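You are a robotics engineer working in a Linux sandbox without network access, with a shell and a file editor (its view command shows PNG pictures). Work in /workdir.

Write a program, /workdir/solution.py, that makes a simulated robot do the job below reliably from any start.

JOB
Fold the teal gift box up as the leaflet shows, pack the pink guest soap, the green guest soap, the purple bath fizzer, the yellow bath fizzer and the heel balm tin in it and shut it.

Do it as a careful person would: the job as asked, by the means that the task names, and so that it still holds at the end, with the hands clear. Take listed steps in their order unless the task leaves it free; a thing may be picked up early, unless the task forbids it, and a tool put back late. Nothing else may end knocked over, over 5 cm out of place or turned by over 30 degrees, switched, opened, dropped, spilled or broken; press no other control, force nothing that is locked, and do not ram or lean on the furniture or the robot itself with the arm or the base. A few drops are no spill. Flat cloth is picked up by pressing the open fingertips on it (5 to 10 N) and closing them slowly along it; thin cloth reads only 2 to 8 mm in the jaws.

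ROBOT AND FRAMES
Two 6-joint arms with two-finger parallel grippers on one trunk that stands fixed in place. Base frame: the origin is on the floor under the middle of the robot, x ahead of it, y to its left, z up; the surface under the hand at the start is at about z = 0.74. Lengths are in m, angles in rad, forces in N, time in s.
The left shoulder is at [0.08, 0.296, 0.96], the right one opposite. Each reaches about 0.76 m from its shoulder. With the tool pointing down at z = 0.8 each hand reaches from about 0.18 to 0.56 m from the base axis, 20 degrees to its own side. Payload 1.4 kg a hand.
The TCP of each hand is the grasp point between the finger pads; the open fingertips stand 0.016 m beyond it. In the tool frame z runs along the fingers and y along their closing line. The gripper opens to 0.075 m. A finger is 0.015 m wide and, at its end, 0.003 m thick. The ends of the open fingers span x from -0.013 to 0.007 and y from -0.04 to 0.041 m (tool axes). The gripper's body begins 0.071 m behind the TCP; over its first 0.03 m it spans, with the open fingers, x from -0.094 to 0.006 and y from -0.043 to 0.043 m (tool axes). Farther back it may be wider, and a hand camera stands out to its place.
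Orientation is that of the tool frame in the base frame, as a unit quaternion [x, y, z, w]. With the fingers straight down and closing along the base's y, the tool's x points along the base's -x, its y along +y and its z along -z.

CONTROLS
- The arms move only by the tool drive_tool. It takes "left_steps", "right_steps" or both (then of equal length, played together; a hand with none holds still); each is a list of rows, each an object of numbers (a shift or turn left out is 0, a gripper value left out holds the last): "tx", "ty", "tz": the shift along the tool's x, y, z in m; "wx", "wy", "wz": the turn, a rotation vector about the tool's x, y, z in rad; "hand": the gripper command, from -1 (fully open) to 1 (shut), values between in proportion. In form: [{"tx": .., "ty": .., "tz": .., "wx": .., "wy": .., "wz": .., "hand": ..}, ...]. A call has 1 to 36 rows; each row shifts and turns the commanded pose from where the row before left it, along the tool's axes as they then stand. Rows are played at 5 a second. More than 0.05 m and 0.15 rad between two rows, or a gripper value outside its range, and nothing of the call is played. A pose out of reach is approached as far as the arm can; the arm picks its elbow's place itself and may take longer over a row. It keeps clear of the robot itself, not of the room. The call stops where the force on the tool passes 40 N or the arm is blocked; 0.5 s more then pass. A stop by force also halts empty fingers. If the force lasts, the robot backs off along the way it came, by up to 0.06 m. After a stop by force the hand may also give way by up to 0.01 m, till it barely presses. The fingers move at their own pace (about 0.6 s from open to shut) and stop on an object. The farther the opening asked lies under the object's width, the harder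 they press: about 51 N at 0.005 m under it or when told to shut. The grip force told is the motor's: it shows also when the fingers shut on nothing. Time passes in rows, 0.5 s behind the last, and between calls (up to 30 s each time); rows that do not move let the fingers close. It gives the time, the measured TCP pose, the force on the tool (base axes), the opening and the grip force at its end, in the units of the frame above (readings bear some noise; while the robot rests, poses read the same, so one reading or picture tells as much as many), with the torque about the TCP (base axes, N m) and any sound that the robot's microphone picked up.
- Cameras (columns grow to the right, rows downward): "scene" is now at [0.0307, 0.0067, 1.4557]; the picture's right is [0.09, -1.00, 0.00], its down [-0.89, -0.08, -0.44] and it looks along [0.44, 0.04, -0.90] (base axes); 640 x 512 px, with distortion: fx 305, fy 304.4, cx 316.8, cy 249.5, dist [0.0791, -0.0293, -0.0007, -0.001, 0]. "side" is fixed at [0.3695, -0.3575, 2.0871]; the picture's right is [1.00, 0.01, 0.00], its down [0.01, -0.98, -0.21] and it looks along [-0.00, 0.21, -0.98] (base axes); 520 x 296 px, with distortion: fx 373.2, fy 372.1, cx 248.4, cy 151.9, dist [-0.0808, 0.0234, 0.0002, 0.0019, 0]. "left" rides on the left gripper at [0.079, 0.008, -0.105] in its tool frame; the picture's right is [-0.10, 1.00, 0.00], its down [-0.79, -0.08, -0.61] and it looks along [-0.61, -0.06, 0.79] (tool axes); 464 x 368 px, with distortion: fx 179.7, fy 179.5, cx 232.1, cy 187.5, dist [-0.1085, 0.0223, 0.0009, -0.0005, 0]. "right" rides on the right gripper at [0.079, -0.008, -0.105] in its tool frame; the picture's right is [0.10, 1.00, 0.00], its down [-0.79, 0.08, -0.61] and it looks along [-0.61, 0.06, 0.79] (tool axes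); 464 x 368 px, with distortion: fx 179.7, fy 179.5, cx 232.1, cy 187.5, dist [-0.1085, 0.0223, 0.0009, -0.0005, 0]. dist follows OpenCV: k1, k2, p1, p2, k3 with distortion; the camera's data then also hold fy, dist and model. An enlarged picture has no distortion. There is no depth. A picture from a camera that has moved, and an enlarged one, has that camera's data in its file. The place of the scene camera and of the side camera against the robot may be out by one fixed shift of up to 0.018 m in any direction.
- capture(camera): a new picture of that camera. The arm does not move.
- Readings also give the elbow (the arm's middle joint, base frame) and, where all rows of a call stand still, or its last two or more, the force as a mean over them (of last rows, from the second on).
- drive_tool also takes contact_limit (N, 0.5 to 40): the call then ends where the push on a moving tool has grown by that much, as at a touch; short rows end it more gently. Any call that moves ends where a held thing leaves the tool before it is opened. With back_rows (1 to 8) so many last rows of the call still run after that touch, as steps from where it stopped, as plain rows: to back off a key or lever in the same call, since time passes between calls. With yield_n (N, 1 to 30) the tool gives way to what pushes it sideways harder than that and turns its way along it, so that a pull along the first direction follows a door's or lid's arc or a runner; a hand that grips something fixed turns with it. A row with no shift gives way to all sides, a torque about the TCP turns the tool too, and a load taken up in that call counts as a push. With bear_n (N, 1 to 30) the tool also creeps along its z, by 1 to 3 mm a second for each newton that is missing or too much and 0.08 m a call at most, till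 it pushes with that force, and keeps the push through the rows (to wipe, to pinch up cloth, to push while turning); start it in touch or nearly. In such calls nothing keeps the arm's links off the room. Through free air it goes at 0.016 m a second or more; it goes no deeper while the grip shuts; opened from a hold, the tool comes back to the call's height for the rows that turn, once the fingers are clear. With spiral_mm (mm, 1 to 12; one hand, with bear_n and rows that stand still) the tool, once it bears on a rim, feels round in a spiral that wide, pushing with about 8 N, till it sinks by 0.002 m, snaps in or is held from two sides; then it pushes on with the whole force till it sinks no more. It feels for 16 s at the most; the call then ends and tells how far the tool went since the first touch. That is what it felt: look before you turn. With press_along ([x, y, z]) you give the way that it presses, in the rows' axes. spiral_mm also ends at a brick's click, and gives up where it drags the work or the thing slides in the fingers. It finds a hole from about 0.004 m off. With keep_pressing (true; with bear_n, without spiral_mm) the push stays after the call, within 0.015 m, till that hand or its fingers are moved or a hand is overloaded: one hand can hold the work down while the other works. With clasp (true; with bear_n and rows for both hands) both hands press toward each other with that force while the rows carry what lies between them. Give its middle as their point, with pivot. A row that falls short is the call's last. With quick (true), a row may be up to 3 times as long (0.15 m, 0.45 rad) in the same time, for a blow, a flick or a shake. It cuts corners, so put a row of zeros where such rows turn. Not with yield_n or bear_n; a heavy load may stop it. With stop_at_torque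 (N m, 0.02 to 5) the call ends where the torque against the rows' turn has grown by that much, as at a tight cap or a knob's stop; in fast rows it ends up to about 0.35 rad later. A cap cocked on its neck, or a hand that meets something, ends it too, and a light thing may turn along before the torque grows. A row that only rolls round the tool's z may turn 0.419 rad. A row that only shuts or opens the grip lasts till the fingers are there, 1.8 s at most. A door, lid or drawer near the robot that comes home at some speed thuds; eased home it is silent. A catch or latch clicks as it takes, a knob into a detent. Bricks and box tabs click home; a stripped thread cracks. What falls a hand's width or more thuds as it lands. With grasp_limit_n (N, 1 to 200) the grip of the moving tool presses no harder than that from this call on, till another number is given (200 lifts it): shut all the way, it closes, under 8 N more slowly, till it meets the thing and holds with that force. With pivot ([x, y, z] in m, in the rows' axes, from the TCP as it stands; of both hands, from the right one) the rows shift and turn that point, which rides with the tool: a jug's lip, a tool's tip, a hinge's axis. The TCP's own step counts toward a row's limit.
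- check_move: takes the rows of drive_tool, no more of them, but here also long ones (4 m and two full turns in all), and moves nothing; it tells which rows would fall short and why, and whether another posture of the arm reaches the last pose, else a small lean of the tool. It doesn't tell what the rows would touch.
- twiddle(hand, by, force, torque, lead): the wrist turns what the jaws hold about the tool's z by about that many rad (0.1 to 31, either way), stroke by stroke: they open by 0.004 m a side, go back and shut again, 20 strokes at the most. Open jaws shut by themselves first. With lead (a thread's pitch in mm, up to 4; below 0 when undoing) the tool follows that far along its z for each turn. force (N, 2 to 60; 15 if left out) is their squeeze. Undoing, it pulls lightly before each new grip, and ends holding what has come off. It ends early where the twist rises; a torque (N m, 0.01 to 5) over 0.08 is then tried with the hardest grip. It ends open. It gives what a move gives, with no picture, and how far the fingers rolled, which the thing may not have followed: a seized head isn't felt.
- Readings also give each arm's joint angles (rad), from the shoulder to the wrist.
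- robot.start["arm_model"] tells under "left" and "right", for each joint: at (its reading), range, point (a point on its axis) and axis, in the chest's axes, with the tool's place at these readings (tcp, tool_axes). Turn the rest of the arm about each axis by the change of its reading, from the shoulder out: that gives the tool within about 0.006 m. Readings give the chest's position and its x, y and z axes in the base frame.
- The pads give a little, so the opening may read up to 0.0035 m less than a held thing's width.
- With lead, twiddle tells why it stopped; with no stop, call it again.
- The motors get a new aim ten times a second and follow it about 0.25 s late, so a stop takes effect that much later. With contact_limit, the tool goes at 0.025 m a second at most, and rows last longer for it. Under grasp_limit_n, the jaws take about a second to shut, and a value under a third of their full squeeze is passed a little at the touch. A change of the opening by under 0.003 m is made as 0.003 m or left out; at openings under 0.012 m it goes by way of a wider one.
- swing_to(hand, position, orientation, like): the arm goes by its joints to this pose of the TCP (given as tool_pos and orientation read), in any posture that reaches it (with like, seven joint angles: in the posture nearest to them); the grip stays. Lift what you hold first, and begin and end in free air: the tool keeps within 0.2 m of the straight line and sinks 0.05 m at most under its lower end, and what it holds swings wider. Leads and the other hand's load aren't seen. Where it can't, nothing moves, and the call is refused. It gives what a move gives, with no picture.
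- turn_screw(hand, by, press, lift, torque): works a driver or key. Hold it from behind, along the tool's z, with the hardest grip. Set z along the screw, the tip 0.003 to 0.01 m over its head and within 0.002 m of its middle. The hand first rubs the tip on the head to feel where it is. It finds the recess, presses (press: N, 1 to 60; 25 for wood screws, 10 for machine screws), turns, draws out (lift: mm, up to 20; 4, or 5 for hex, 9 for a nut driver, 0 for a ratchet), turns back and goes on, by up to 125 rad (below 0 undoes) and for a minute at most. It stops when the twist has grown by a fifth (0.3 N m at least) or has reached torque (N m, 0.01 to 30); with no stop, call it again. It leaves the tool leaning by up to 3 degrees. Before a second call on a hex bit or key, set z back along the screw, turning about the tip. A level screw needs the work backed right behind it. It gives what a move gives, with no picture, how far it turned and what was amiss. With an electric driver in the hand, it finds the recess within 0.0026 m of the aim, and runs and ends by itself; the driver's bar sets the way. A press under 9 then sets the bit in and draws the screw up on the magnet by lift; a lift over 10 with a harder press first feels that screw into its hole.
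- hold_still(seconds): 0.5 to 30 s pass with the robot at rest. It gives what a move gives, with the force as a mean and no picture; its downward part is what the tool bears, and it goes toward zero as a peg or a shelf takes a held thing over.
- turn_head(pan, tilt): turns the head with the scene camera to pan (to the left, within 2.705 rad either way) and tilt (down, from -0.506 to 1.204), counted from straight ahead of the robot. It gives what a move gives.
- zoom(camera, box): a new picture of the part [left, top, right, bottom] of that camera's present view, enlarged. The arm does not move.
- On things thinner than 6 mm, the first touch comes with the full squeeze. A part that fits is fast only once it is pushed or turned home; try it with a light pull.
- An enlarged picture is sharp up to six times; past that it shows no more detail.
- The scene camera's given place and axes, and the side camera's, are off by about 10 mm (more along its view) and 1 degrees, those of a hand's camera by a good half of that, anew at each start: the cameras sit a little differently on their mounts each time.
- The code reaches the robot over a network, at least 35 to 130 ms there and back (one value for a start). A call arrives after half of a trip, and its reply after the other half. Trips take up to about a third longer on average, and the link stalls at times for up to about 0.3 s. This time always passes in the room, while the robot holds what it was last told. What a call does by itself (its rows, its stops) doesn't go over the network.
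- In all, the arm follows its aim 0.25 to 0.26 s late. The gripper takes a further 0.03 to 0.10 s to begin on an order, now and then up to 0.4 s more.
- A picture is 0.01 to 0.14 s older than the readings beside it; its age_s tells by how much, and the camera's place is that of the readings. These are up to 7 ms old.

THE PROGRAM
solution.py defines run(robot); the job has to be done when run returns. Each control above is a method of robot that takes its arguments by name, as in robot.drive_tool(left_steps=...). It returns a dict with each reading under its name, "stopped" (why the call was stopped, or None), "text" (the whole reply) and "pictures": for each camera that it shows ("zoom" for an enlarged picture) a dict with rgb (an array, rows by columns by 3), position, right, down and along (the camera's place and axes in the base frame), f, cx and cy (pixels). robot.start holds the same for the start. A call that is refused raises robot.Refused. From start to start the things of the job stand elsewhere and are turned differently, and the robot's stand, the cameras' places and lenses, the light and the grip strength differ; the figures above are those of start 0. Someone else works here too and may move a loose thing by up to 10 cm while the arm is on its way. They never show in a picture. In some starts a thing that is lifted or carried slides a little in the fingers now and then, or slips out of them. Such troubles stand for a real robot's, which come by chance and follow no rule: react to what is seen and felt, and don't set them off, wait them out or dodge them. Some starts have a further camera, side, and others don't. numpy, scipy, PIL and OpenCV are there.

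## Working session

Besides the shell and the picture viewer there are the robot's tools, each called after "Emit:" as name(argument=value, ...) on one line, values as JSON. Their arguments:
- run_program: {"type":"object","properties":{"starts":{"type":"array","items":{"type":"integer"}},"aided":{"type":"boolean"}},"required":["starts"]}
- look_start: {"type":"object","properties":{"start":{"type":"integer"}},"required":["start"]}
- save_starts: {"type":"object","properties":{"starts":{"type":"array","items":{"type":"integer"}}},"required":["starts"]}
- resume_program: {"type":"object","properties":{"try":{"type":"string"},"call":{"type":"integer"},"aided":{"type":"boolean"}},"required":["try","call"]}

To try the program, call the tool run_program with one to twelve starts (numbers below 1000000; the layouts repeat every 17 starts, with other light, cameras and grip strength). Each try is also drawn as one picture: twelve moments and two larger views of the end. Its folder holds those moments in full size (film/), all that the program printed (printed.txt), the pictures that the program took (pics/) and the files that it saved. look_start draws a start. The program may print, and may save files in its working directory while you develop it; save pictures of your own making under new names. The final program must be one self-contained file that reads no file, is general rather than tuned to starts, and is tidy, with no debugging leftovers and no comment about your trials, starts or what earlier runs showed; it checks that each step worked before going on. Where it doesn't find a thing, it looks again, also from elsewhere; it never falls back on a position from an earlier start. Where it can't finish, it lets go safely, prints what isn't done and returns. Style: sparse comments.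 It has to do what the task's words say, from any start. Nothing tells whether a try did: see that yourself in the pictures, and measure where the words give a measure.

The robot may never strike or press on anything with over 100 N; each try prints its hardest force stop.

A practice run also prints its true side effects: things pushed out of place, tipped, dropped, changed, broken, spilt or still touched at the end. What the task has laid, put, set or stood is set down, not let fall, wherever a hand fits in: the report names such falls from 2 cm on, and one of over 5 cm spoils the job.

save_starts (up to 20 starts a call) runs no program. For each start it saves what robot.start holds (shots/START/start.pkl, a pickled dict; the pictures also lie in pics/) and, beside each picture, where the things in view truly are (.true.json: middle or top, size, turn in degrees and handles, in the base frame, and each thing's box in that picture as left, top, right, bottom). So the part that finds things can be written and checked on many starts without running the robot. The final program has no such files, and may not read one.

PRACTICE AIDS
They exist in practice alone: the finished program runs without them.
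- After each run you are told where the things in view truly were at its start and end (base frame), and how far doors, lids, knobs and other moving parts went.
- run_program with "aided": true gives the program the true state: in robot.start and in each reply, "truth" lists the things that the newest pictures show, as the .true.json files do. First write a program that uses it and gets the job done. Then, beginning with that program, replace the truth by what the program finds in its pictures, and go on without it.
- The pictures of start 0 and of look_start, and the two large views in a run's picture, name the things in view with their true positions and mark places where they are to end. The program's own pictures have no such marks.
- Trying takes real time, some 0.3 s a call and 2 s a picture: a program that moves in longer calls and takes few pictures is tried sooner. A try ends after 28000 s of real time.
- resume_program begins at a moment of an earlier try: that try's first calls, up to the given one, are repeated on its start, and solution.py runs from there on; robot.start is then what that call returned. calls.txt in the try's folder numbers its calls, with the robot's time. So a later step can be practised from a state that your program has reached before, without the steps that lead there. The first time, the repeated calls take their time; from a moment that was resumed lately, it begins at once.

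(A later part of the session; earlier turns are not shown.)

View /workdir/pics/m.png

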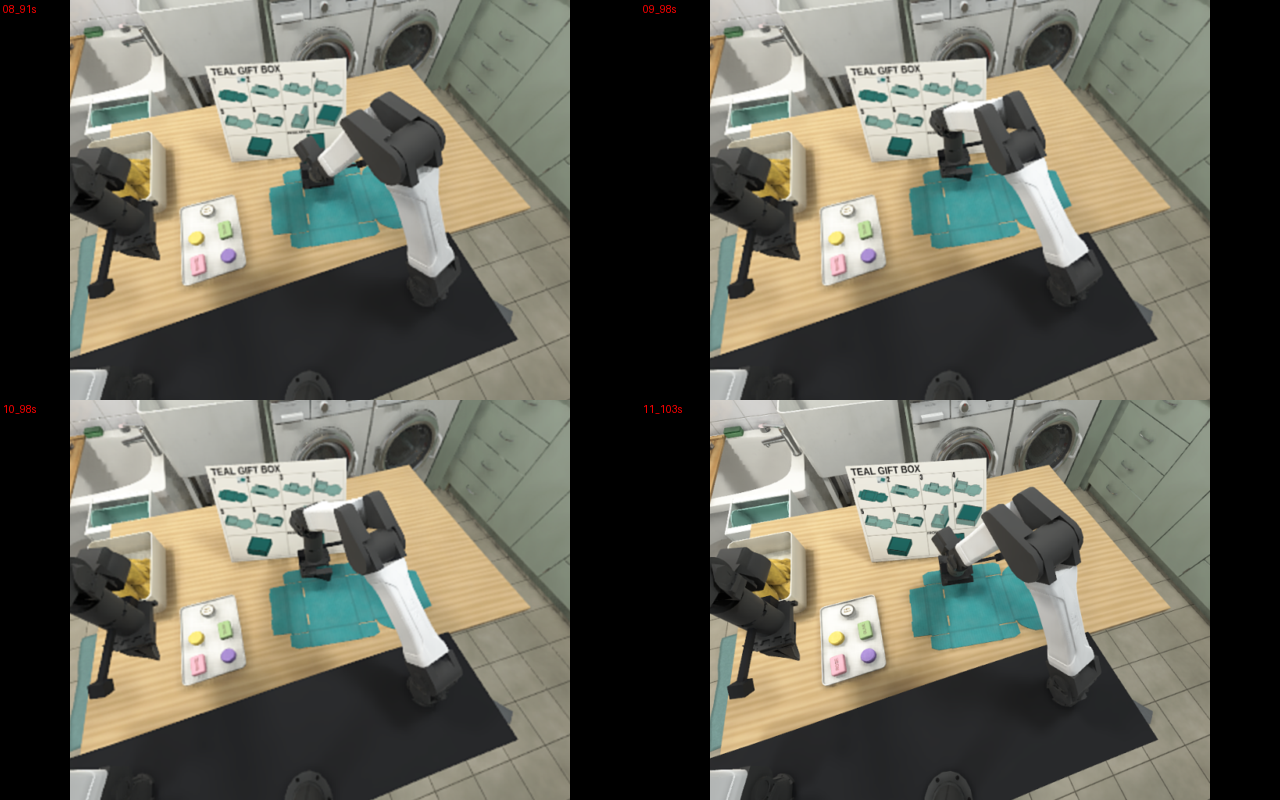

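```bash
cd /workdir; ls; ls dev; wc -l dev/*.py
```

```text
dev
dry.py
ex.sh
lg.py
mk.sh
mont.py
pics
runs
shots
solution.py
start0
arm.py
base.py
e.py
e1.py
e2.py
errfit.py
errfit2.py
exp_lib.py
flatfit.py
guardfit.py
kp.py
ops.py
reach.py
rect0.py
tmpfit.py
view.py
  131 dev/arm.py
   63 dev/base.py
   17 dev/e.py
   20 dev/e1.py
   43 dev/e2.py
   18 dev/errfit.py
   34 dev/errfit2.py
  142 dev/exp_lib.py
   74 dev/flatfit.py
   33 dev/guardfit.py
   19 dev/kp.py
   46 dev/ops.py
   26 dev/reach.py
   27 dev/rect0.py
   29 dev/tmpfit.py
   62 dev/view.py
  784 total
```

```bash
cd /workdir; cat dev/base.py dev/arm.py
```

```text
import numpy as np
import cv2
from scipy.ndimage import map_coordinates
from scipy.spatial.transform import Rotation as Rot

HANDS = ('left', 'right')
TABLE = 0.74
TIP = np.array([0.001, 0.0, 0.016])
DOWN = np.diag([-1.0, 1.0, -1.0])


def unit(v):
    v = np.asarray(v, float)
    return v / np.linalg.norm(v)


def rot(axis, angle):
    return cv2.Rodrigues(unit(axis) * float(angle))[0]


def turn(vector):
    return cv2.Rodrigues(np.array(vector, float))[0]


def rotvec(R):
    return Rot.from_matrix(R).as_rotvec()


class Chain:
    """Kinematics of one arm."""

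    def __init__(self, model, chest):
        keep = [i for i, a in enumerate(model['axis']) if np.linalg.norm(a) > 0.5]
        self.keep = keep
        self.at = np.array(model['at'])[keep]
        self.lo, self.hi = np.array(model['range'])[keep].T
        self.points = np.array(model['point'])[keep] + chest
        self.axes = np.array([unit(model['axis'][i]) for i in keep])
        self.tcp = np.array(model['tcp']) + chest
        u, _, vt = np.linalg.svd(np.array(model['tool_axes']).T)
        self.R = u @ vt

    def forward(self, q):
        R, t = np.eye(3), np.zeros(3)
        points, axes = np.empty((6, 3)), np.empty((6, 3))
        for i in range(6):
            points[i], axes[i] = R @ self.points[i] + t, R @ self.axes[i]
            Q = cv2.Rodrigues(axes[i] * (q[i] - self.at[i]))[0]
            R, t = Q @ R, Q @ (t - points[i]) + points[i]
        return R @ self.tcp + t, R @ self.R, points, axes

    def inverse(self, p, R, q):
        q = np.array(q, float)
        for _ in range(40):
            pq, Rq, points, axes = self.forward(q)
            e = np.r_[p - pq, 0.2 * cv2.Rodrigues(R @ Rq.T)[0].ravel()]
            miss = np.linalg.norm(e)
            if miss < 1e-4:
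                break
            J = np.vstack([np.cross(axes, pq - points).T, 0.2 * axes.T])
            dq = np.linalg.solve(J.T @ J + 1e-4 * np.eye(6), J.T @ e)
            q = np.clip(q + dq * min(1, 0.4 / np.abs(dq).max()), self.lo, self.hi)
        return q, miss


HULL = np.array([[2, -1, 11, 6], [19, -1, -11, 18], [-14, 0, -36, 15], [-23, 0, -56, 17], [-90, -5, -45, 16],
                 [-15, 40, -74, 18], [-8, -36, -72, 15], [-60, 33, -83, 19], [-83, -30, -80, 22],
                 [-43, -10, -130, 31], [-46, -2, -169, 42], [87, 7, -117, 23], [40, 1, -103, 10],
                 [69, 1, 77, 43], [51, 1, 36, 37], [2, 2, 5, 58], [59, 0, -1, 36], [118, -1, -3, 35]]) / 1000
HULL_LINK = np.array([0] * 13 + [1] * 3 + [2] * 2)


def gap_to_trunk(balls):
    reach = np.hypot(np.maximum(balls[:, 0] - 0.1475, 0), np.maximum(balls[:, 2] - 0.848, 0))
    return (reach - HULL[:, 3]).min() - 0.014


def gap_between(a, b):
    return (np.linalg.norm(a[:, None] - b, axis=2) - HULL[:, 3:] - HULL[:, 3]).min() + 0.019


class Arm(Chain):
    """One arm, with a model of how far its hand truly is from where it is read.

    The error is linear in joint offsets, a shift and lean of the arm's foot, sag under its own
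    weight, link lengths, and the seat of the hand camera."""

    MASSES = np.array([1.47, 0.98, 0.47, 0.40, 0.65])
    STIFFNESS = np.array([80.0, 80.0, 80.0, 20.0, 12.0, 12.0])
    OWN = 17

    def __init__(self, name, start):
        super().__init__(start['arm_model'][name], np.array(start['chest position']))
        self.name = name
        self.shoulder = self.points[0].copy()
        self.info = np.eye(self.OWN + 6)
        self.sum = np.zeros(self.OWN + 6)
        self.sum[11:15] = 1.0
        self.error = self.sum.copy()
        self.update(start)
        self.aim = self.read

    def update(self, reply):
        h = self.name
        self.read = (np.array(reply[h + '_tool_pos']), Rot.from_quat(reply[h + '_orientation']).as_matrix())
        self.q = np.array(reply[h + '_joint angles'])[self.keep]
        self.force = np.array(reply.get(h + '_mean force', reply[h + '_contact_force']))
        self.width = reply[h + '_grip_width']

    def basis(self, q):
        p, R, P, A = self.forward(q)
        centres = np.array([(P[1] + P[2]) / 2, (P[2] + P[3]) / 2, P[4], P[5], p + R @ [-0.04, 0, -0.08]])
        weights = np.outer(self.MASSES, [0, 0, -9.81])
        load = [np.cross(centres[j - 1:] - P[j], weights[j - 1:]).sum(0) @ A[j] for j in range(1, 5)]
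        J = np.vstack([np.cross(A, p - P).T, A.T])
        E = np.eye(3)
        return np.c_[0.03 * J,
                     0.015 * np.vstack([E, 0 * E]),
                     0.02 * np.vstack([np.cross(E, p - P[0]).T, E])[:, :2],
                     J[:, 1:5] * load * [0.0008, 0.001, 0.003, 0.003],
                     0.004 * np.vstack([np.c_[P[2] - P[1], P[3] - P[2]], np.zeros((3, 2))])]

    def offset(self, q):
        d = self.basis(q) @ self.error[:self.OWN]
        return d[:3], turn(d[3:])

    @property
    def pose(self):
        """Where the TCP truly is."""
        d, D = self.offset(self.q)
        return self.read[0] + d, D @ self.read[1]

    @property
    def tip(self):
        p, R = self.pose
        return p + R @ TIP

    def aim_for(self, p, R, q, push=None, point=TIP):
        """The command that truly brings the TCP to this pose and makes the tip push with this force,
        the joint angles there and the shortfall."""
        for _ in range(2):
            d, D = self.offset(q)
            aim = p - d, D.T @ R
            q, miss = self.inverse(*aim, q)
        if push is not None and np.any(push):
            at, Q, P, A = self.forward(q)
            to, S = self.forward(q + np.cross(A, at + Q @ point - P) @ push / self.STIFFNESS)[:2]
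            aim = aim[0] + to - at, S @ Q.T @ aim[1]
        return aim, q, miss

    def hull(self, q):
        """Centres of the balls (HULL) that stand for the hand, the wrist and the forearm."""
        p, R, P, A = self.forward(q)
        out = np.sign(A[4] @ (P[4] - P[3])) * A[4]
        down = np.cross(out, A[3])
        back = unit(P[2] - P[3])
        origins = np.array([p, P[3], P[3]])
        frames = np.array([R * [1, 1 if self.name == 'left' else -1, 1],
                           np.c_[out, A[3], down * np.sign(down @ (P[4] - P[3]))],
                           np.c_[back, A[3], np.cross(back, A[3])]])
        return origins[HULL_LINK] + np.einsum('kij,kj->ki', frames[HULL_LINK], HULL[:, :3])

    def camera_basis(self, view):
        p, R = self.read
        B = self.basis(self.q)
        B[:3] += np.cross(B[3:].T, view.given[0] - p).T
        return np.c_[B, np.block([[0.005 * R, 0 * R], [0 * R, 0.011 * R]])]

    def place_camera(self, view):
        view.shift(self.camera_basis(view) @ self.error)

    def learn(self, A, y, cov):
        W = np.linalg.inv(cov)
        self.info += A.T @ W @ A
        self.sum += A.T @ W @ y
        self.error = np.linalg.solve(self.info, self.sum)

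    def learn_seat(self, view, pixels):
        """Takes in where the hand camera sees the tips of its own open fingers."""
        p, R = self.read
        corners = p + np.array([[0.0062, s * (self.width / 2 + 0.0013), 0.0157] for s in (-1, 1)]) @ R.T
        seat = self.camera_basis(view)
        seat[:, :self.OWN] = 0

        def seen(e):
            view.shift(seat @ e)
            return view.project(corners)[0].ravel()

        e = np.zeros(len(self.error))
        for _ in range(3):
            A = np.array([(seen(e + 0.01 * d) - seen(e)) / 0.01 for d in np.eye(len(e))]).T
            y = pixels.ravel() - seen(e) + A @ e
            e = np.linalg.solve(A.T @ A + 0.2 * np.eye(len(e)), A.T @ y)
        self.learn(A, y, np.eye(4) * (view.f / 900) ** 2)
```

```bash
cd /workdir; cat dev/exp_lib.py dev/ops.py dev/e.py
```

```text
import re, json, pickle, os, glob, time
np.set_printoptions(suppress=True,linewidth=200,precision=2)
D2=np.radians
SH={'front wall':'front','right side':'sideN','left side':'sideF','right front ear':'earFN','left front ear':'earFF','right back ear':'earBN','left back ear':'earBF','wall top':'top','inner wall':'inner','back wall':'back','lid':'lid','lid flap':'flap','right lid wing':'wingN','left lid wing':'wingF'}
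def tool(lean_az,tilt,x_az):
    """deg; fingers lean by tilt toward azimuth lean_az; tool x (camera side) toward x_az before leaning"""
    a=D2(lean_az)
    return rot([-np.sin(a),np.cos(a),0],-D2(tilt))@rot([0,0,1],D2(x_az-180))@DOWN
class X:
    def __init__(s, robot):
        s.robot=robot; s.r=robot.start; s.log=[]; s.n=0; s.truth={}
        s.arm={h:Arm(h,robot.start) for h in HANDS}
        s.goal={h:(a.tip,a.pose[1]) for h,a in s.arm.items()}
        s.scene_fix=np.zeros(6); s.side=robot.start['pictures'].get('side')
        s.note(s.r,'start',{}); s.sync()
    def note(s,r,name,kw):
        for t in r.get('truth') or []: s.truth[t['name'].replace('teal gift box','').strip()]=t
        s.log.append(dict(name=name,kw=kw,r=r,n=s.n,pose={h:a.pose for h,a in s.arm.items()},aim={h:a.aim for h,a in s.arm.items()}))
    def call(s,name,**kw):
        r=getattr(s.robot,name)(**kw); s.n+=1
        if 'left_tool_pos' in r:
            s.r=r
            for a in s.arm.values(): a.update(r)
        s.note(r,name,kw)
        return r
    def mark(s,name):
        r=s.call('hold_still',seconds=0.5)
        pickle.dump({k:(v if k!='arm' else {h:a.__dict__ for h,a in v.items()}) for k,v in s.__dict__.items() if k not in('robot','log')},open(f'mark_{name}.pkl','wb'))
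        print('MARK',name,'call',s.n,'t',r['t'])
    def extra(s,r):
        skip=('t:','left_','right_','chest','head pan','left joints allow','right joints allow')
        return ' | '.join(l for l in r['text'].split('\n') if not l.startswith(skip))
    def W(s,P): return s.bp+s.bR@np.array(P)/1000
    def B(s,p): return s.bR.T@(p-s.bp)*1000
    def show(s,h,tag=''):
        a=s.arm[h]
        I=lambda v:','.join(f'{e:.0f}' for e in v+0.0)
        print(f"#{s.n} {tag} {h[0]} {I(s.B(a.tip))} e={I(s.bR.T@(a.tip-s.goal[h][0])*1000)} F={I(s.bR.T@a.force)} w={a.width*1000:.1f}/{s.r[h+"_grasp_force"]:.0f}",s.ang(),s.extra(s.r)[:170])
    def rows(s,h,way,v,w):
        a=s.arm[h]; p,R=s.goal[h]; out=[]; q=a.q; bad={}
        f=a.__dict__.get('push',np.zeros(3)); off=a.__dict__.get('off',0)
        for P,Q,*g in way:
            rv=rotvec(R.T@Q); F=s.bR@g[1] if len(g)>1 else np.zeros(3); O=g[2]/1000 if len(g)>2 else 0
            n=max(1,int(np.ceil(max(np.linalg.norm(P-p)/v,np.linalg.norm(rv)/w,np.linalg.norm(F-f)/3)-1e-6)))
            for k in range(1,n+1):
                Rk=R@turn(rv*k/n); pk=p+(P-p)*k/n
                aim,q,miss=a.aim_for(pk-Rk@TIP,Rk,q,f+(F-f)*k/n,TIP+[0,off+(O-off)*k/n,0])
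                if miss>bad.get('miss',(1e-3,))[0]: bad['miss']=(round(float(miss),4),np.round(s.B(pk)),q)
                hl=a.hull(a.inverse(*aim,q)[0]); o=s.arm['left' if h=='right' else 'right']
                gp=gap_to_trunk(hl),gap_between(hl,o.hull(o.inverse(*o.aim,o.q)[0]))
                if min(gp)<bad.get('gap',(0.002,))[0]: bad['gap']=(round(float(min(gp)),3),'trunk' if gp[0]<gp[1] else 'arm',np.round(s.B(pk)))
                out.append((aim,g[0] if g else None))
            p,R,f,off=P,Q,F,O; a.push=F; a.off=O
        s.goal[h]=(p,R)
        for k,b in bad.items(): print('  !!',s.n,k,h,*b)
        return out
    def go(s,v=30,w=0.12,tag=None,opts={},world=False,**ways):
        if not world: ways={h:[(s.W(P),s.bR@Q,*g) for P,Q,*g in way] for h,way in ways.items()}
        else: ways={h:[(np.array(P,float),Q,*g) for P,Q,*g in way] for h,way in ways.items()}
        aims={h:s.rows(h,way,v/1000,w) for h,way in ways.items()}
        n=max(map(len,aims.values())); k=0
        for h in aims: aims[h]+=aims[h][-1:]*(n-len(aims[h]))
        while k<n:
            rows={h:[] for h in aims}; idx=[]
            while k<n and len(idx)<36:
                d={h:np.r_[s.arm[h].aim[1].T@(aims[h][k][0][0]-s.arm[h].aim[0]),rotvec(s.arm[h].aim[1].T@aims[h][k][0][1])] for h in aims}
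                part=min(1,1/max(1e-9,*(max(np.linalg.norm(e[:3])/0.048,np.linalg.norm(e[3:])/0.148) for e in d.values())))
                for h,e in d.items():
                    a=s.arm[h]; e=e*part; row=dict(zip(('tx','ty','tz','wx','wy','wz'),map(float,e)))
                    if aims[h][k][1] is not None: row['hand']=float(np.clip(1-2*aims[h][k][1]/75,-1,1))
                    rows[h].append(row); a.aim=a.aim[0]+a.aim[1]@e[:3],a.aim[1]@turn(e[3:])
                k+=part==1; idx.append(k)
            r=s.call('drive_tool',**{h+'_steps':rows[h] for h in rows},**opts)
            if r['stopped']:
                for h in rows: s.arm[h].aim=s.arm[h].read
                if 'left the tool' in r['stopped']:
                    k=idx[int(re.search(r'in row (\d+)',r['text'])[1])-1]; print('  (left tool)',k,n); continue
            if r['stopped'] or 'hand out of reach' in r['text']:
                for h in rows:
                    s.show(h,tag); a=s.arm[h]; a.aim=a.read; a.push=np.zeros(3); s.goal[h]=(a.tip,a.pose[1])
                if s.strict: raise SystemExit
                return r
        for h in aims:
            if tag is not None or s.extra(r): s.show(h,tag)
        return r
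    strict=True
    def sync(s):
        b=s.truth['']; s.bp=np.array([*b['centre'][:2],TABLE]); s.bR=rot([0,0,1],D2(b['yaw']-180))
    def th(s,n): return s.truth[{v:k for k,v in SH.items()}[n]]['now']
    def zoom(s,P,size=0.3,cam='scene'):
        v=View(s.cam if cam=='scene' else s.side)
        if cam=='scene': v.shift(s.scene_fix)
        u,w=v.project(P)[0][0]; half=size/2*v.f/((P-v.p)@v.R[:,2])
        H,W=v.rgb.shape[:2]; hv=half*H/W
        u=np.clip(u,half,W-half); w=np.clip(w,hv,H-hv)
        r=s.call('zoom',camera=cam,box=[int(u-half),int(w-hv),int(u+half),int(w+hv)])
        v=View(r['pictures']['zoom'])
        if cam=='scene': v.shift(s.scene_fix)
        s.log[-1]['fix']=v.moved
        return v
    def hand(s,h):
        v=View(s.call('capture',camera=h)['pictures'][h]); s.arm[h].place_camera(v); s.log[-1]['fix']=v.moved; return v
    def head(s,pan,tilt):
        s.call('turn_head',pan=pan,tilt=tilt)
        s.cam=s.call('capture',camera='scene')['pictures']['scene']
    def angles(s): print('      ',s.ang())
    def ang(s):
        r=s.log[-1]['r']
        T={t['name'].replace('teal gift box','').strip():t for t in r.get('truth') or []}
        b=T.get('')
        return (f"[{b['centre'][0]*1000:.0f} {b['centre'][1]*1000:.0f} {b['yaw']%360-180:.0f} t{b['tilt']}] " if b else '')+' '.join(f"{SH[k]}={t['now']:.0f}" for k,t in sorted(T.items()) if 'now' in t and abs(t['now'])>0.5)
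    def look(s,P=(0,0,20),size=0.4):
        s.sync(); v=s.zoom(s.W(P),size); s.sync(); s.angles(); return v
    def calibrate(x):
        x.go(world=True,left=[([0.3,0.35,0.95],DOWN)],right=[([0.3,-0.58,0.93],tool(0,0,135))],tag=None)
        x.head(-0.3,1.05)
        P,N=outline(); P=P@x.bR.T+x.bp+[0,0,0.003]; N=N@x.bR.T
        x.scene_fix=flatfit(x.zoom(x.W([0,-60,0]),0.7),P,N,(40,25,12,6,3,3))[0]
        poses=dict(right=[([0,-100,120],tool(0,0,200),75),([-60,-200,70],tool(0,25,250),0),([80,-200,70],tool(0,0,110),0),([90,-20,70],tool(90,20,200),0),([-80,0,60],tool(0,30,270),0),([0,90,70],tool(90,30,270),0),([40,0,70],tool(180,10,150),0)],
                   left=[([0,100,100],tool(-45,10,135),75),([-80,90,70],tool(0,25,90),0),([60,90,70],tool(-90,30,180),0),([0,0,70],tool(-60,35,200),0),([-30,20,70],tool(-50,30,60),0),([0,170,70],tool(0,0,200),0)])
        for h in ('right','left'):
            a=x.arm[h]
            for k,ps in enumerate(poses[h]):
                x.go(**{h:[ps,ps]},tag=None)
                if k==0:
                    v=View(x.call('zoom',camera=h,box=[140,115,324,235])['pictures']['zoom'])
                    t=fingertips(v); a.learn_seat(v,t); print(t.ravel(),a.error[-6:])
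                v=x.hand(h); pre=v.moved.copy()
                y,cov,n,res=flatfit(v,P,N)
                a.learn(a.camera_basis(v),y,cov+np.diag([0.0007**2]*3+[0.003**2]*3))
                print(h,n,round(res,2),(y-pre)[:3]*1000,np.degrees(y-pre)[3:])
            if h=='right': x.go(right=[([-30,-250,150],tool(0,0,180))],tag=None)
        x.mark('cal')
def run(robot):
    if RESUME:
        x=X.__new__(X); x.__dict__.update(pickle.load(open('/workdir/runs/'+RESUME,'rb'))); x.robot=robot; x.log=[]
        for h in HANDS:
            a=Arm.__new__(Arm); a.__dict__.update(x.arm[h]); x.arm[h]=a
    else: x=X(robot)
    try: main(x)
    except SystemExit: print('ABORT')
    finally: pickle.dump(x.log,open('log.pkl','wb'))
class Crease:
    def __init__(s,x,nm,org,az,L,xaz,h='right'):
        s.x,s.nm,s.az,s.L,s.xaz,s.h=x,nm,az,L,xaz,h
        s.o=np.array([*org,1.5]); s.e=np.array([np.cos(D2(az)),np.sin(D2(az)),0])
    def dir(s,t): return s.e*np.cos(D2(t))+np.array([0,0,np.sin(D2(t))])
    def at(s,phi,w,grip,N,a,up=0,mid=0):
        R=tool(s.az,phi,s.xaz); d=w*s.dir(phi)
        return (s.o-a*s.e+[0,0,2.5+2.5*np.sin(D2(max(phi,0)))]+d/2-up*R[:,2],R,grip,[0,0,-N],-np.sign(R[:,1]@d)*w/2*(1-mid))
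    def face(s,t,r,grip,N=0):
        return (s.o+r*s.dir(t),tool(s.az,t-90,s.xaz),grip,[0,0,-N])
    def go(s,way,**k): return s.x.go(**{s.h:way},**k)
    def lift(s,top=32,N=14,a=8,lim=7):
        x=s.x; x.sync(); w=s.L+a+5; at=s.at
        s.go([at(-3,w,w,0,a,80),at(-3,w,w,0,a,12)],w=0.145)
        s.go([at(-3,w,w,0,a)]+[at(-3,w,w,N,a,mid=0.6)]*2,v=5)
        s.go([at(-3,w-5,0,N,a,mid=0.6)]*8,opts=dict(grasp_limit_n=lim))
        s.go([at(p,w-7,0,N,a) for p in np.linspace(0,top,12)],tag='lift')
        s.go([at(top,w-7,None,0,a,2)]+[at(top,w-7,w+2,0,a,4)]*3+[at(top,w-7,w+2,0,a,25)],w=0.145)
    def fork(s,top=136,hold=0,lim=15):
        x=s.x; x.sync(); t0=x.th(s.nm); h0=s.L*np.sin(D2(t0))-3
        def at(t,phi,h,slack=0,up=0):
            R=tool(s.az,phi,s.xaz); d=D2(t-phi); w=h/np.tan(d)+3/np.sin(d)
            return (s.o+s.L*s.dir(t)+(h-up)*R[:,2]+(1.5-w/2)*s.dir(phi),R,w+slack)
        s.go([at(t0,0,h0,14,35),at(t0,0,h0,14,6),at(t0,0,h0,14)])
        r=s.L-max(h0,20)
        s.go([at(t0,0,h0)]*2+[at(t,0,np.interp(t,[55,75],[h0,s.L-r])) for t in np.linspace(t0,75,12)],tag='fork')
        s.go([s.face(88,r,0)]*3+[s.face(t,r,0,2) for t in np.linspace(95,top,7)],w=0.145,opts=dict(grasp_limit_n=lim),tag='over')
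        if hold: x.call('hold_still',seconds=hold)
        s.go([s.face(t,r,0,1) for t in np.linspace(top,85,8)]+[s.face(85,r,30)]*3+[s.face(85,r+50,30)],w=0.145,tag='done')
    def fold(s,hold=0,**k):
        s.x.look(s.o,0.3)
        for _ in range(3):
            s.lift(**k)
            if s.x.th(s.nm)>15: break
        s.fork(hold=hold)
def ear(x,sx,sy,top=140,hold=0):
    x.look([sx*90,sy*80,20],0.3)
    side=x.th('sideF' if sx>0 else 'sideN'); spin=sx*sy
    def at(e,grip,z=36,N=0,t=side,te=None):
        c,s=np.cos(D2(e)),np.sin(D2(e))
        return ([sx*(91.5+42*np.cos(D2(t))-28*s),sy*(78.4+28*c),z],tool(0,0,180-spin*90+spin*(e if te is None else te)),grip,[0,0,-N])
    x.go(right=[(x.B(x.goal['right'][0])*[1,1,0]+[0,0,85],tool(0,0,180),30),at(0,30,85,te=15)],w=0.145)
    x.go(right=[at(0,30,te=15)]+[at(8,0,te=15,t=85)]*4+[at(15,0,39,t=90),at(30,0,39,t=90)],opts=dict(grasp_limit_n=15),tag='ear')
    x.go(right=[at(e,0,36,np.interp(e,[30,90],[1,4]),90) for e in np.linspace(35,top,15)],w=0.145,tag='turned')
    if hold: x.call('hold_still',seconds=hold)
    x.go(right=[at(e,0,36,2,90) for e in np.linspace(top,85,8)]+[at(85,30,t=85)]*3+[at(85,30,85,t=85)],w=0.145,tag='free')
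RESUME='006_start0/mark_cal.pkl'
DRY=dict(sideF=19,sideN=19,wingF=19,wingN=19,flap=19)
def shift(x,P,R,to,yaw,N=8):
    x.go(right=[(np.add(P,[0,0,75]),R,60),(np.add(P,[0,0,8]),R,60)])
    x.go(right=[(P,R,60),(P,R,60,[0,0,-N])],v=5)
    x.bp=np.array([*to,TABLE]); x.bR=rot([0,0,1],D2(yaw))
    x.go(right=[(P,R,60,[0,0,-N])]*2+[(P,R,60,[0,0,-N*k]) for k in(0.75,0.5,0.25,0)],v=8,w=0.04)
    x.go(right=[(np.add(P,[0,0,75]),R,60)],tag='shifted'); x.sync()
def main(x):
    x.go(world=True,left=[([0.3,0.25,0.9],DOWN)])
    shift(x,[0,-60,4],tool(0,0,180),(0.405,-0.22),0)
    Crease(x,'sideF',(91.5,-20),0,51.4,270).fold(hold=30)
    Crease(x,'sideN',(-91.5,-40),180,51.4,270).fold()
    x.mark('sides'); DRY.update(sideF=75,sideN=75)
    ear(x,1,1); ear(x,-1,1,hold=30); ear(x,1,-1); ear(x,-1,-1)
    x.go(right=[([0,-200,100],tool(0,0,180))]); x.look([0,0,0],0.4)
    x.mark('ears')
```

```bash
cd /workdir; cat dry.py ex.sh mk.sh lg.py; cat dev/view.py; ls runs; ls runs/026_start0 runs/026_start0/*/ | head -60; cat runs/026_start0/printed.txt | head -40
```

```text
import runpy,pickle,numpy as np,sys,os
os.chdir('/tmp')
G=runpy.run_path('/workdir/solution.py'); G=G['run'].__globals__
X=G['X']
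def call(s,name,**kw):
    s.n+=1
    for a in s.arm.values():
        a.read=a.aim; a.width=0.003; a.q=a.inverse(*a.aim,a.q)[0]
    r=dict(text='',stopped=None,t=0); s.log.append(dict(r=r)); return r
X.call=call
for m in('zoom','hand','look','mark','show','angles','head'): setattr(X,m,lambda *a,**k:None)
X.th=lambda s,n:G.get('DRY',{}).get(n,50)
X.sync=lambda s:None
class R: Refused=KeyError; start=pickle.load(open('/workdir/shots/0/start.pkl','rb'))
G['run'](R)
#!/bin/bash
/workdir/mk.sh base.py arm.py view.py tmpfit.py exp_lib.py ops.py e.py
#!/bin/bash
cd /workdir/dev; cat "$@" > ../solution.py
import pickle,sys,numpy as np,glob
np.set_printoptions(suppress=True,precision=2,linewidth=200)
L=pickle.load(open(glob.glob(f'runs/{sys.argv[1]}*/log.pkl')[0],'rb'))
for e in L:
    r=e['r']
    if int(sys.argv[2])<=e['n']<=int(sys.argv[3]) and 'right_grip_width' in r:
        h=sys.argv[4] if len(sys.argv)>4 else 'right'
        p,R=e['pose'][h]; w=r[h+'_grip_width']
        print(e['n'],w,r[h+'_grasp_force'],'z',[round(float((p+R@[0,s*w/2,0.016])[2]*1000-740),1) for s in(-1,1)],'pitch',round(float(np.degrees(R[2,0])),1),r[h+'_contact_force'],r[h+'_torque'],np.array(r[h+'_joint angles']))


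class View:
    """A picture and the camera that took it."""

    def __init__(self, picture):
        self.rgb = np.asarray(picture['rgb']).astype(np.float32)
        self.f, self.cx, self.cy = picture['f'], picture['cx'], picture['cy']
        self.fy = picture.get('fy', self.f)
        self.dist = np.array(picture.get('dist', np.zeros(5)), float)
        u, _, vt = np.linalg.svd(np.c_[picture['right'], picture['down'], picture['along']])
        self.given = np.array(picture['position'], float), u @ vt
        self.shift(np.zeros(6))

    def shift(self, d):
        self.moved = np.array(d)
        self.p, self.R = self.given[0] + d[:3], turn(d[3:]) @ self.given[1]

    def project(self, P):
        d = (np.atleast_2d(P) - self.p) @ self.R
        z = np.maximum(d[:, 2], 1e-3)
        x, y = d[:, 0] / z, d[:, 1] / z
        r2 = x * x + y * y
        k1, k2, p1, p2, _ = self.dist
        k = 1 + k1 * r2 + k2 * r2 * r2
        u = self.cx + self.f * (x * k + 2 * p1 * x * y + p2 * (r2 + 2 * x * x))
        v = self.cy + self.fy * (y * k + p1 * (r2 + 2 * y * y) + 2 * p2 * x * y)
        h, w = self.rgb.shape[:2]
        return np.c_[u, v], (d[:, 2] > 0.02) & (r2 < 4) & (u > 2) & (v > 2) & (u < w - 3) & (v < h - 3)

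    def on_plane(self, pixels, z):
        K = np.array([[self.f, 0, self.cx], [0, self.fy, self.cy], [0, 0, 1]])
        n = cv2.undistortPoints(np.array(pixels, float).reshape(-1, 1, 2), K, self.dist).reshape(-1, 2)
        rays = np.c_[n, np.ones(len(n))] @ self.R.T
        return self.p + rays * ((z - self.p[2]) / rays[:, 2])[:, None]


def sample(image, uv):
    return map_coordinates(image, [uv[..., 1], uv[..., 0]], order=1, cval=0)


def fingertips(view):
    """Pixels of the two open fingertips in an enlarged hand picture, or None."""
    light = cv2.GaussianBlur(view.rgb.max(2), (0, 0), 1.0)
    h, w = light.shape
    dark = np.percentile(light, 8)
    rough = light < dark + 0.35 * (np.median(light[:h // 4]) - dark)
    rough = cv2.morphologyEx(rough.astype(np.uint8), cv2.MORPH_OPEN, np.ones((5, 5), np.uint8))
    tips = []
    for left in (0, w // 2):
        n, labels, stats, _ = cv2.connectedComponentsWithStats(rough[:, left:left + w // 2])
        if n < 2:
            return None
        rows, cols = np.nonzero(labels == 1 + stats[1:, cv2.CC_STAT_AREA].argmax())
        top = rows.min()
        if not 12 < top < h - 20:
            return None
        u = cols[rows < top + 3].mean() + left
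        v = np.arange(top - 10, top + 8, 0.25)
        line = sample(light, np.c_[np.full(len(v), u), v])
        tips.append([u, v[np.argmax(line < (line[:12].mean() + line[-12:].mean()) / 2)]])
    return np.array(tips)
002_start0
003_start0
004_start0
005_start0
006_start0
007_start0
008_start0
009_start0
010_start0
011_start0
012_start0
013_start0
014_start0
015_start0
016_start0
017_start0
018_start0
019_start0
020_start0
021_start0
022_start0
023_start0
024_start0
025_start0
026_start0
runs/026_start0:
calls.txt
film
film.png
log.pkl
pics
printed.txt
solution.py

runs/026_start0/film/:
00_55s.png
01_61s.png
02_61s.png
03_66s.png
04_73s.png
05_79s.png
06_79s.png
07_86s.png
08_91s.png
09_98s.png
10_98s.png
11_103s.png

runs/026_start0/pics/:
053_zoom.json
053_zoom.png
#39 shifted r -2,-58,76 e=-2,2,-3 F=0,0,-1 w=60.5/0 [395 -195 -8 t0]  
       [395 -195 -8 t0] 
#44 lift r 99,-19,11 e=-9,1,-10 F=0,-0,12 w=32.2/0 [397 -195 -8 t0] sideF=4 
#49 lift r 101,-18,12 e=-6,2,-9 F=-2,-1,10 w=37.0/0 [395 -194 -8 t0] sideF=12 
#54 lift r 116,-17,19 e=8,3,-1 F=-1,-1,-1 w=47.6/0 [390 -194 -8 t0] sideF=16 stops so far: 1, the hardest at 40 N | stopped in row 12 (right hand): the force on the tool passed its limit at 40 N (the readings are from after the stop); the commande
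ABORT
```

View /workdir/start0/pics/000_scene.png

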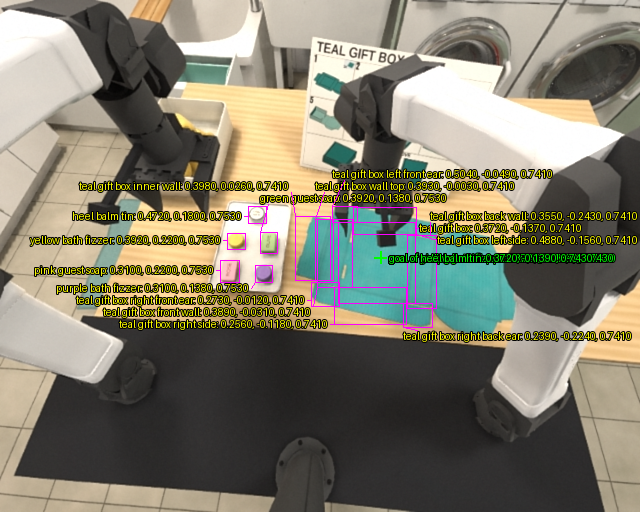

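```bash
cd /workdir; ls pics | head -50; cat runs/026_start0/calls.txt | tail -22
```

```text
m.png
m2.png
ov0.png
ov1.png
ov2.png
rect.png
33 54.9 s capture
34 56.0 s hold_still
35 58.3 s drive_tool
36 60.9 s drive_tool
37 62.5 s drive_tool
38 66.5 s drive_tool
39 67.7 s drive_tool
40 67.7 s zoom
41 70.9 s drive_tool
42 73.3 s drive_tool
43 75.5 s drive_tool
44 78.6 s drive_tool
45 81.0 s drive_tool
46 83.2 s drive_tool
47 85.6 s drive_tool
48 87.8 s drive_tool
49 91.3 s drive_tool
50 93.7 s drive_tool
51 95.9 s drive_tool
52 98.2 s drive_tool
53 100.4 s drive_tool
54 103.2 s drive_tool
```

```bash
cd /workdir; sed -i 's/def lift(s,top=32,N=14,a=8,lim=7)/def lift(s,top=30,N=20,a=9,lim=13)/' dev/ops.py; sed -i 's/fold(hold=30)/fold(hold=0)/; s/,hold=30)/)/' dev/e.py; sed -i 's/(0.405,-0.22)/(0.42,-0.22)/' dev/e.py; ./ex.sh; python dry.py; python lg.py 026 41 54
```

```text
41 0.0644 0.0 z [17.1, 20.1] pitch 0.0 [-0.4, -0.6, 0.3] [-0.01, 0.03, -0.05] [ 0.26  0.95  0.    1.26  0.91  1.57 -1.19]
42 0.0644 0.0 z [-1.3, 2.1] pitch -0.1 [0.5, 0.5, 12.7] [0.02, -0.33, -0.05] [ 0.26  0.98  0.    1.29  0.86  1.56 -1.19]
43 0.057 9.0 z [-0.6, 2.1] pitch -0.4 [3.4, 0.9, 12.9] [0.03, 0.42, -0.12] [ 0.26  0.96  0.    1.31  0.84  1.56 -1.19]
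44 0.0322 0.1 z [19.2, 2.7] pitch -0.4 [0.2, -0.2, 12.0] [0.02, 0.17, 0.06] [ 0.38  0.61  0.    2.14 -0.15  1.83 -1.12]
45 0.066 0.1 z [58.5, 23.3] pitch 0.1 [-0.9, -0.8, -1.5] [0.04, -0.04, 0.09] [ 0.4   0.5   0.    2.17 -0.09  1.85 -1.12]
46 0.066 0.0 z [16.2, 19.1] pitch 0.2 [-6.0, -1.6, 0.8] [-0.01, -0.07, -0.01] [ 0.26  0.95  0.    1.26  0.9   1.57 -1.19]
47 0.066 0.1 z [-1.3, 2.1] pitch 0.0 [-0.5, 1.4, 12.8] [0.08, -0.34, 0.06] [ 0.26  0.99  0.    1.27  0.87  1.56 -1.18]
48 0.0584 6.5 z [-0.8, 2.1] pitch -0.1 [3.0, 0.3, 12.4] [0.01, 0.5, -0.13] [ 0.26  0.98  0.    1.29  0.86  1.56 -1.19]
49 0.037 0.0 z [21.5, 2.4] pitch -0.7 [-1.6, -0.6, 10.5] [-0.07, 0.08, 0.01] [ 0.38  0.61  0.    2.13 -0.15  1.83 -1.13]
50 0.0669 0.1 z [56.4, 20.9] pitch 0.3 [0.9, -0.8, -3.4] [0.06, -0.08, 0.01] [ 0.4   0.51  0.    2.16 -0.09  1.85 -1.12]
51 0.0628 0.1 z [16.9, 19.5] pitch 0.2 [0.2, -0.2, 1.7] [0.0, 0.08, -0.05] [ 0.26  0.94  0.    1.28  0.9   1.57 -1.19]
52 0.0628 0.1 z [-1.2, 2.3] pitch 0.1 [-1.5, -0.9, 12.8] [0.1, -0.32, 0.01] [ 0.27  0.98  0.    1.29  0.86  1.56 -1.18]
53 0.0561 8.8 z [-0.5, 2.0] pitch -0.0 [1.9, 0.1, 12.2] [0.0, 0.37, -0.07] [ 0.27  0.96  0.    1.31  0.84  1.57 -1.18]
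54 0.0476 0.1 z [29.9, 8.3] pitch -0.4 [-0.7, -0.5, -0.8] [-0.02, -0.05, -0.03] [ 0.36  0.63  0.    2.    0.02  1.79 -1.13]
```

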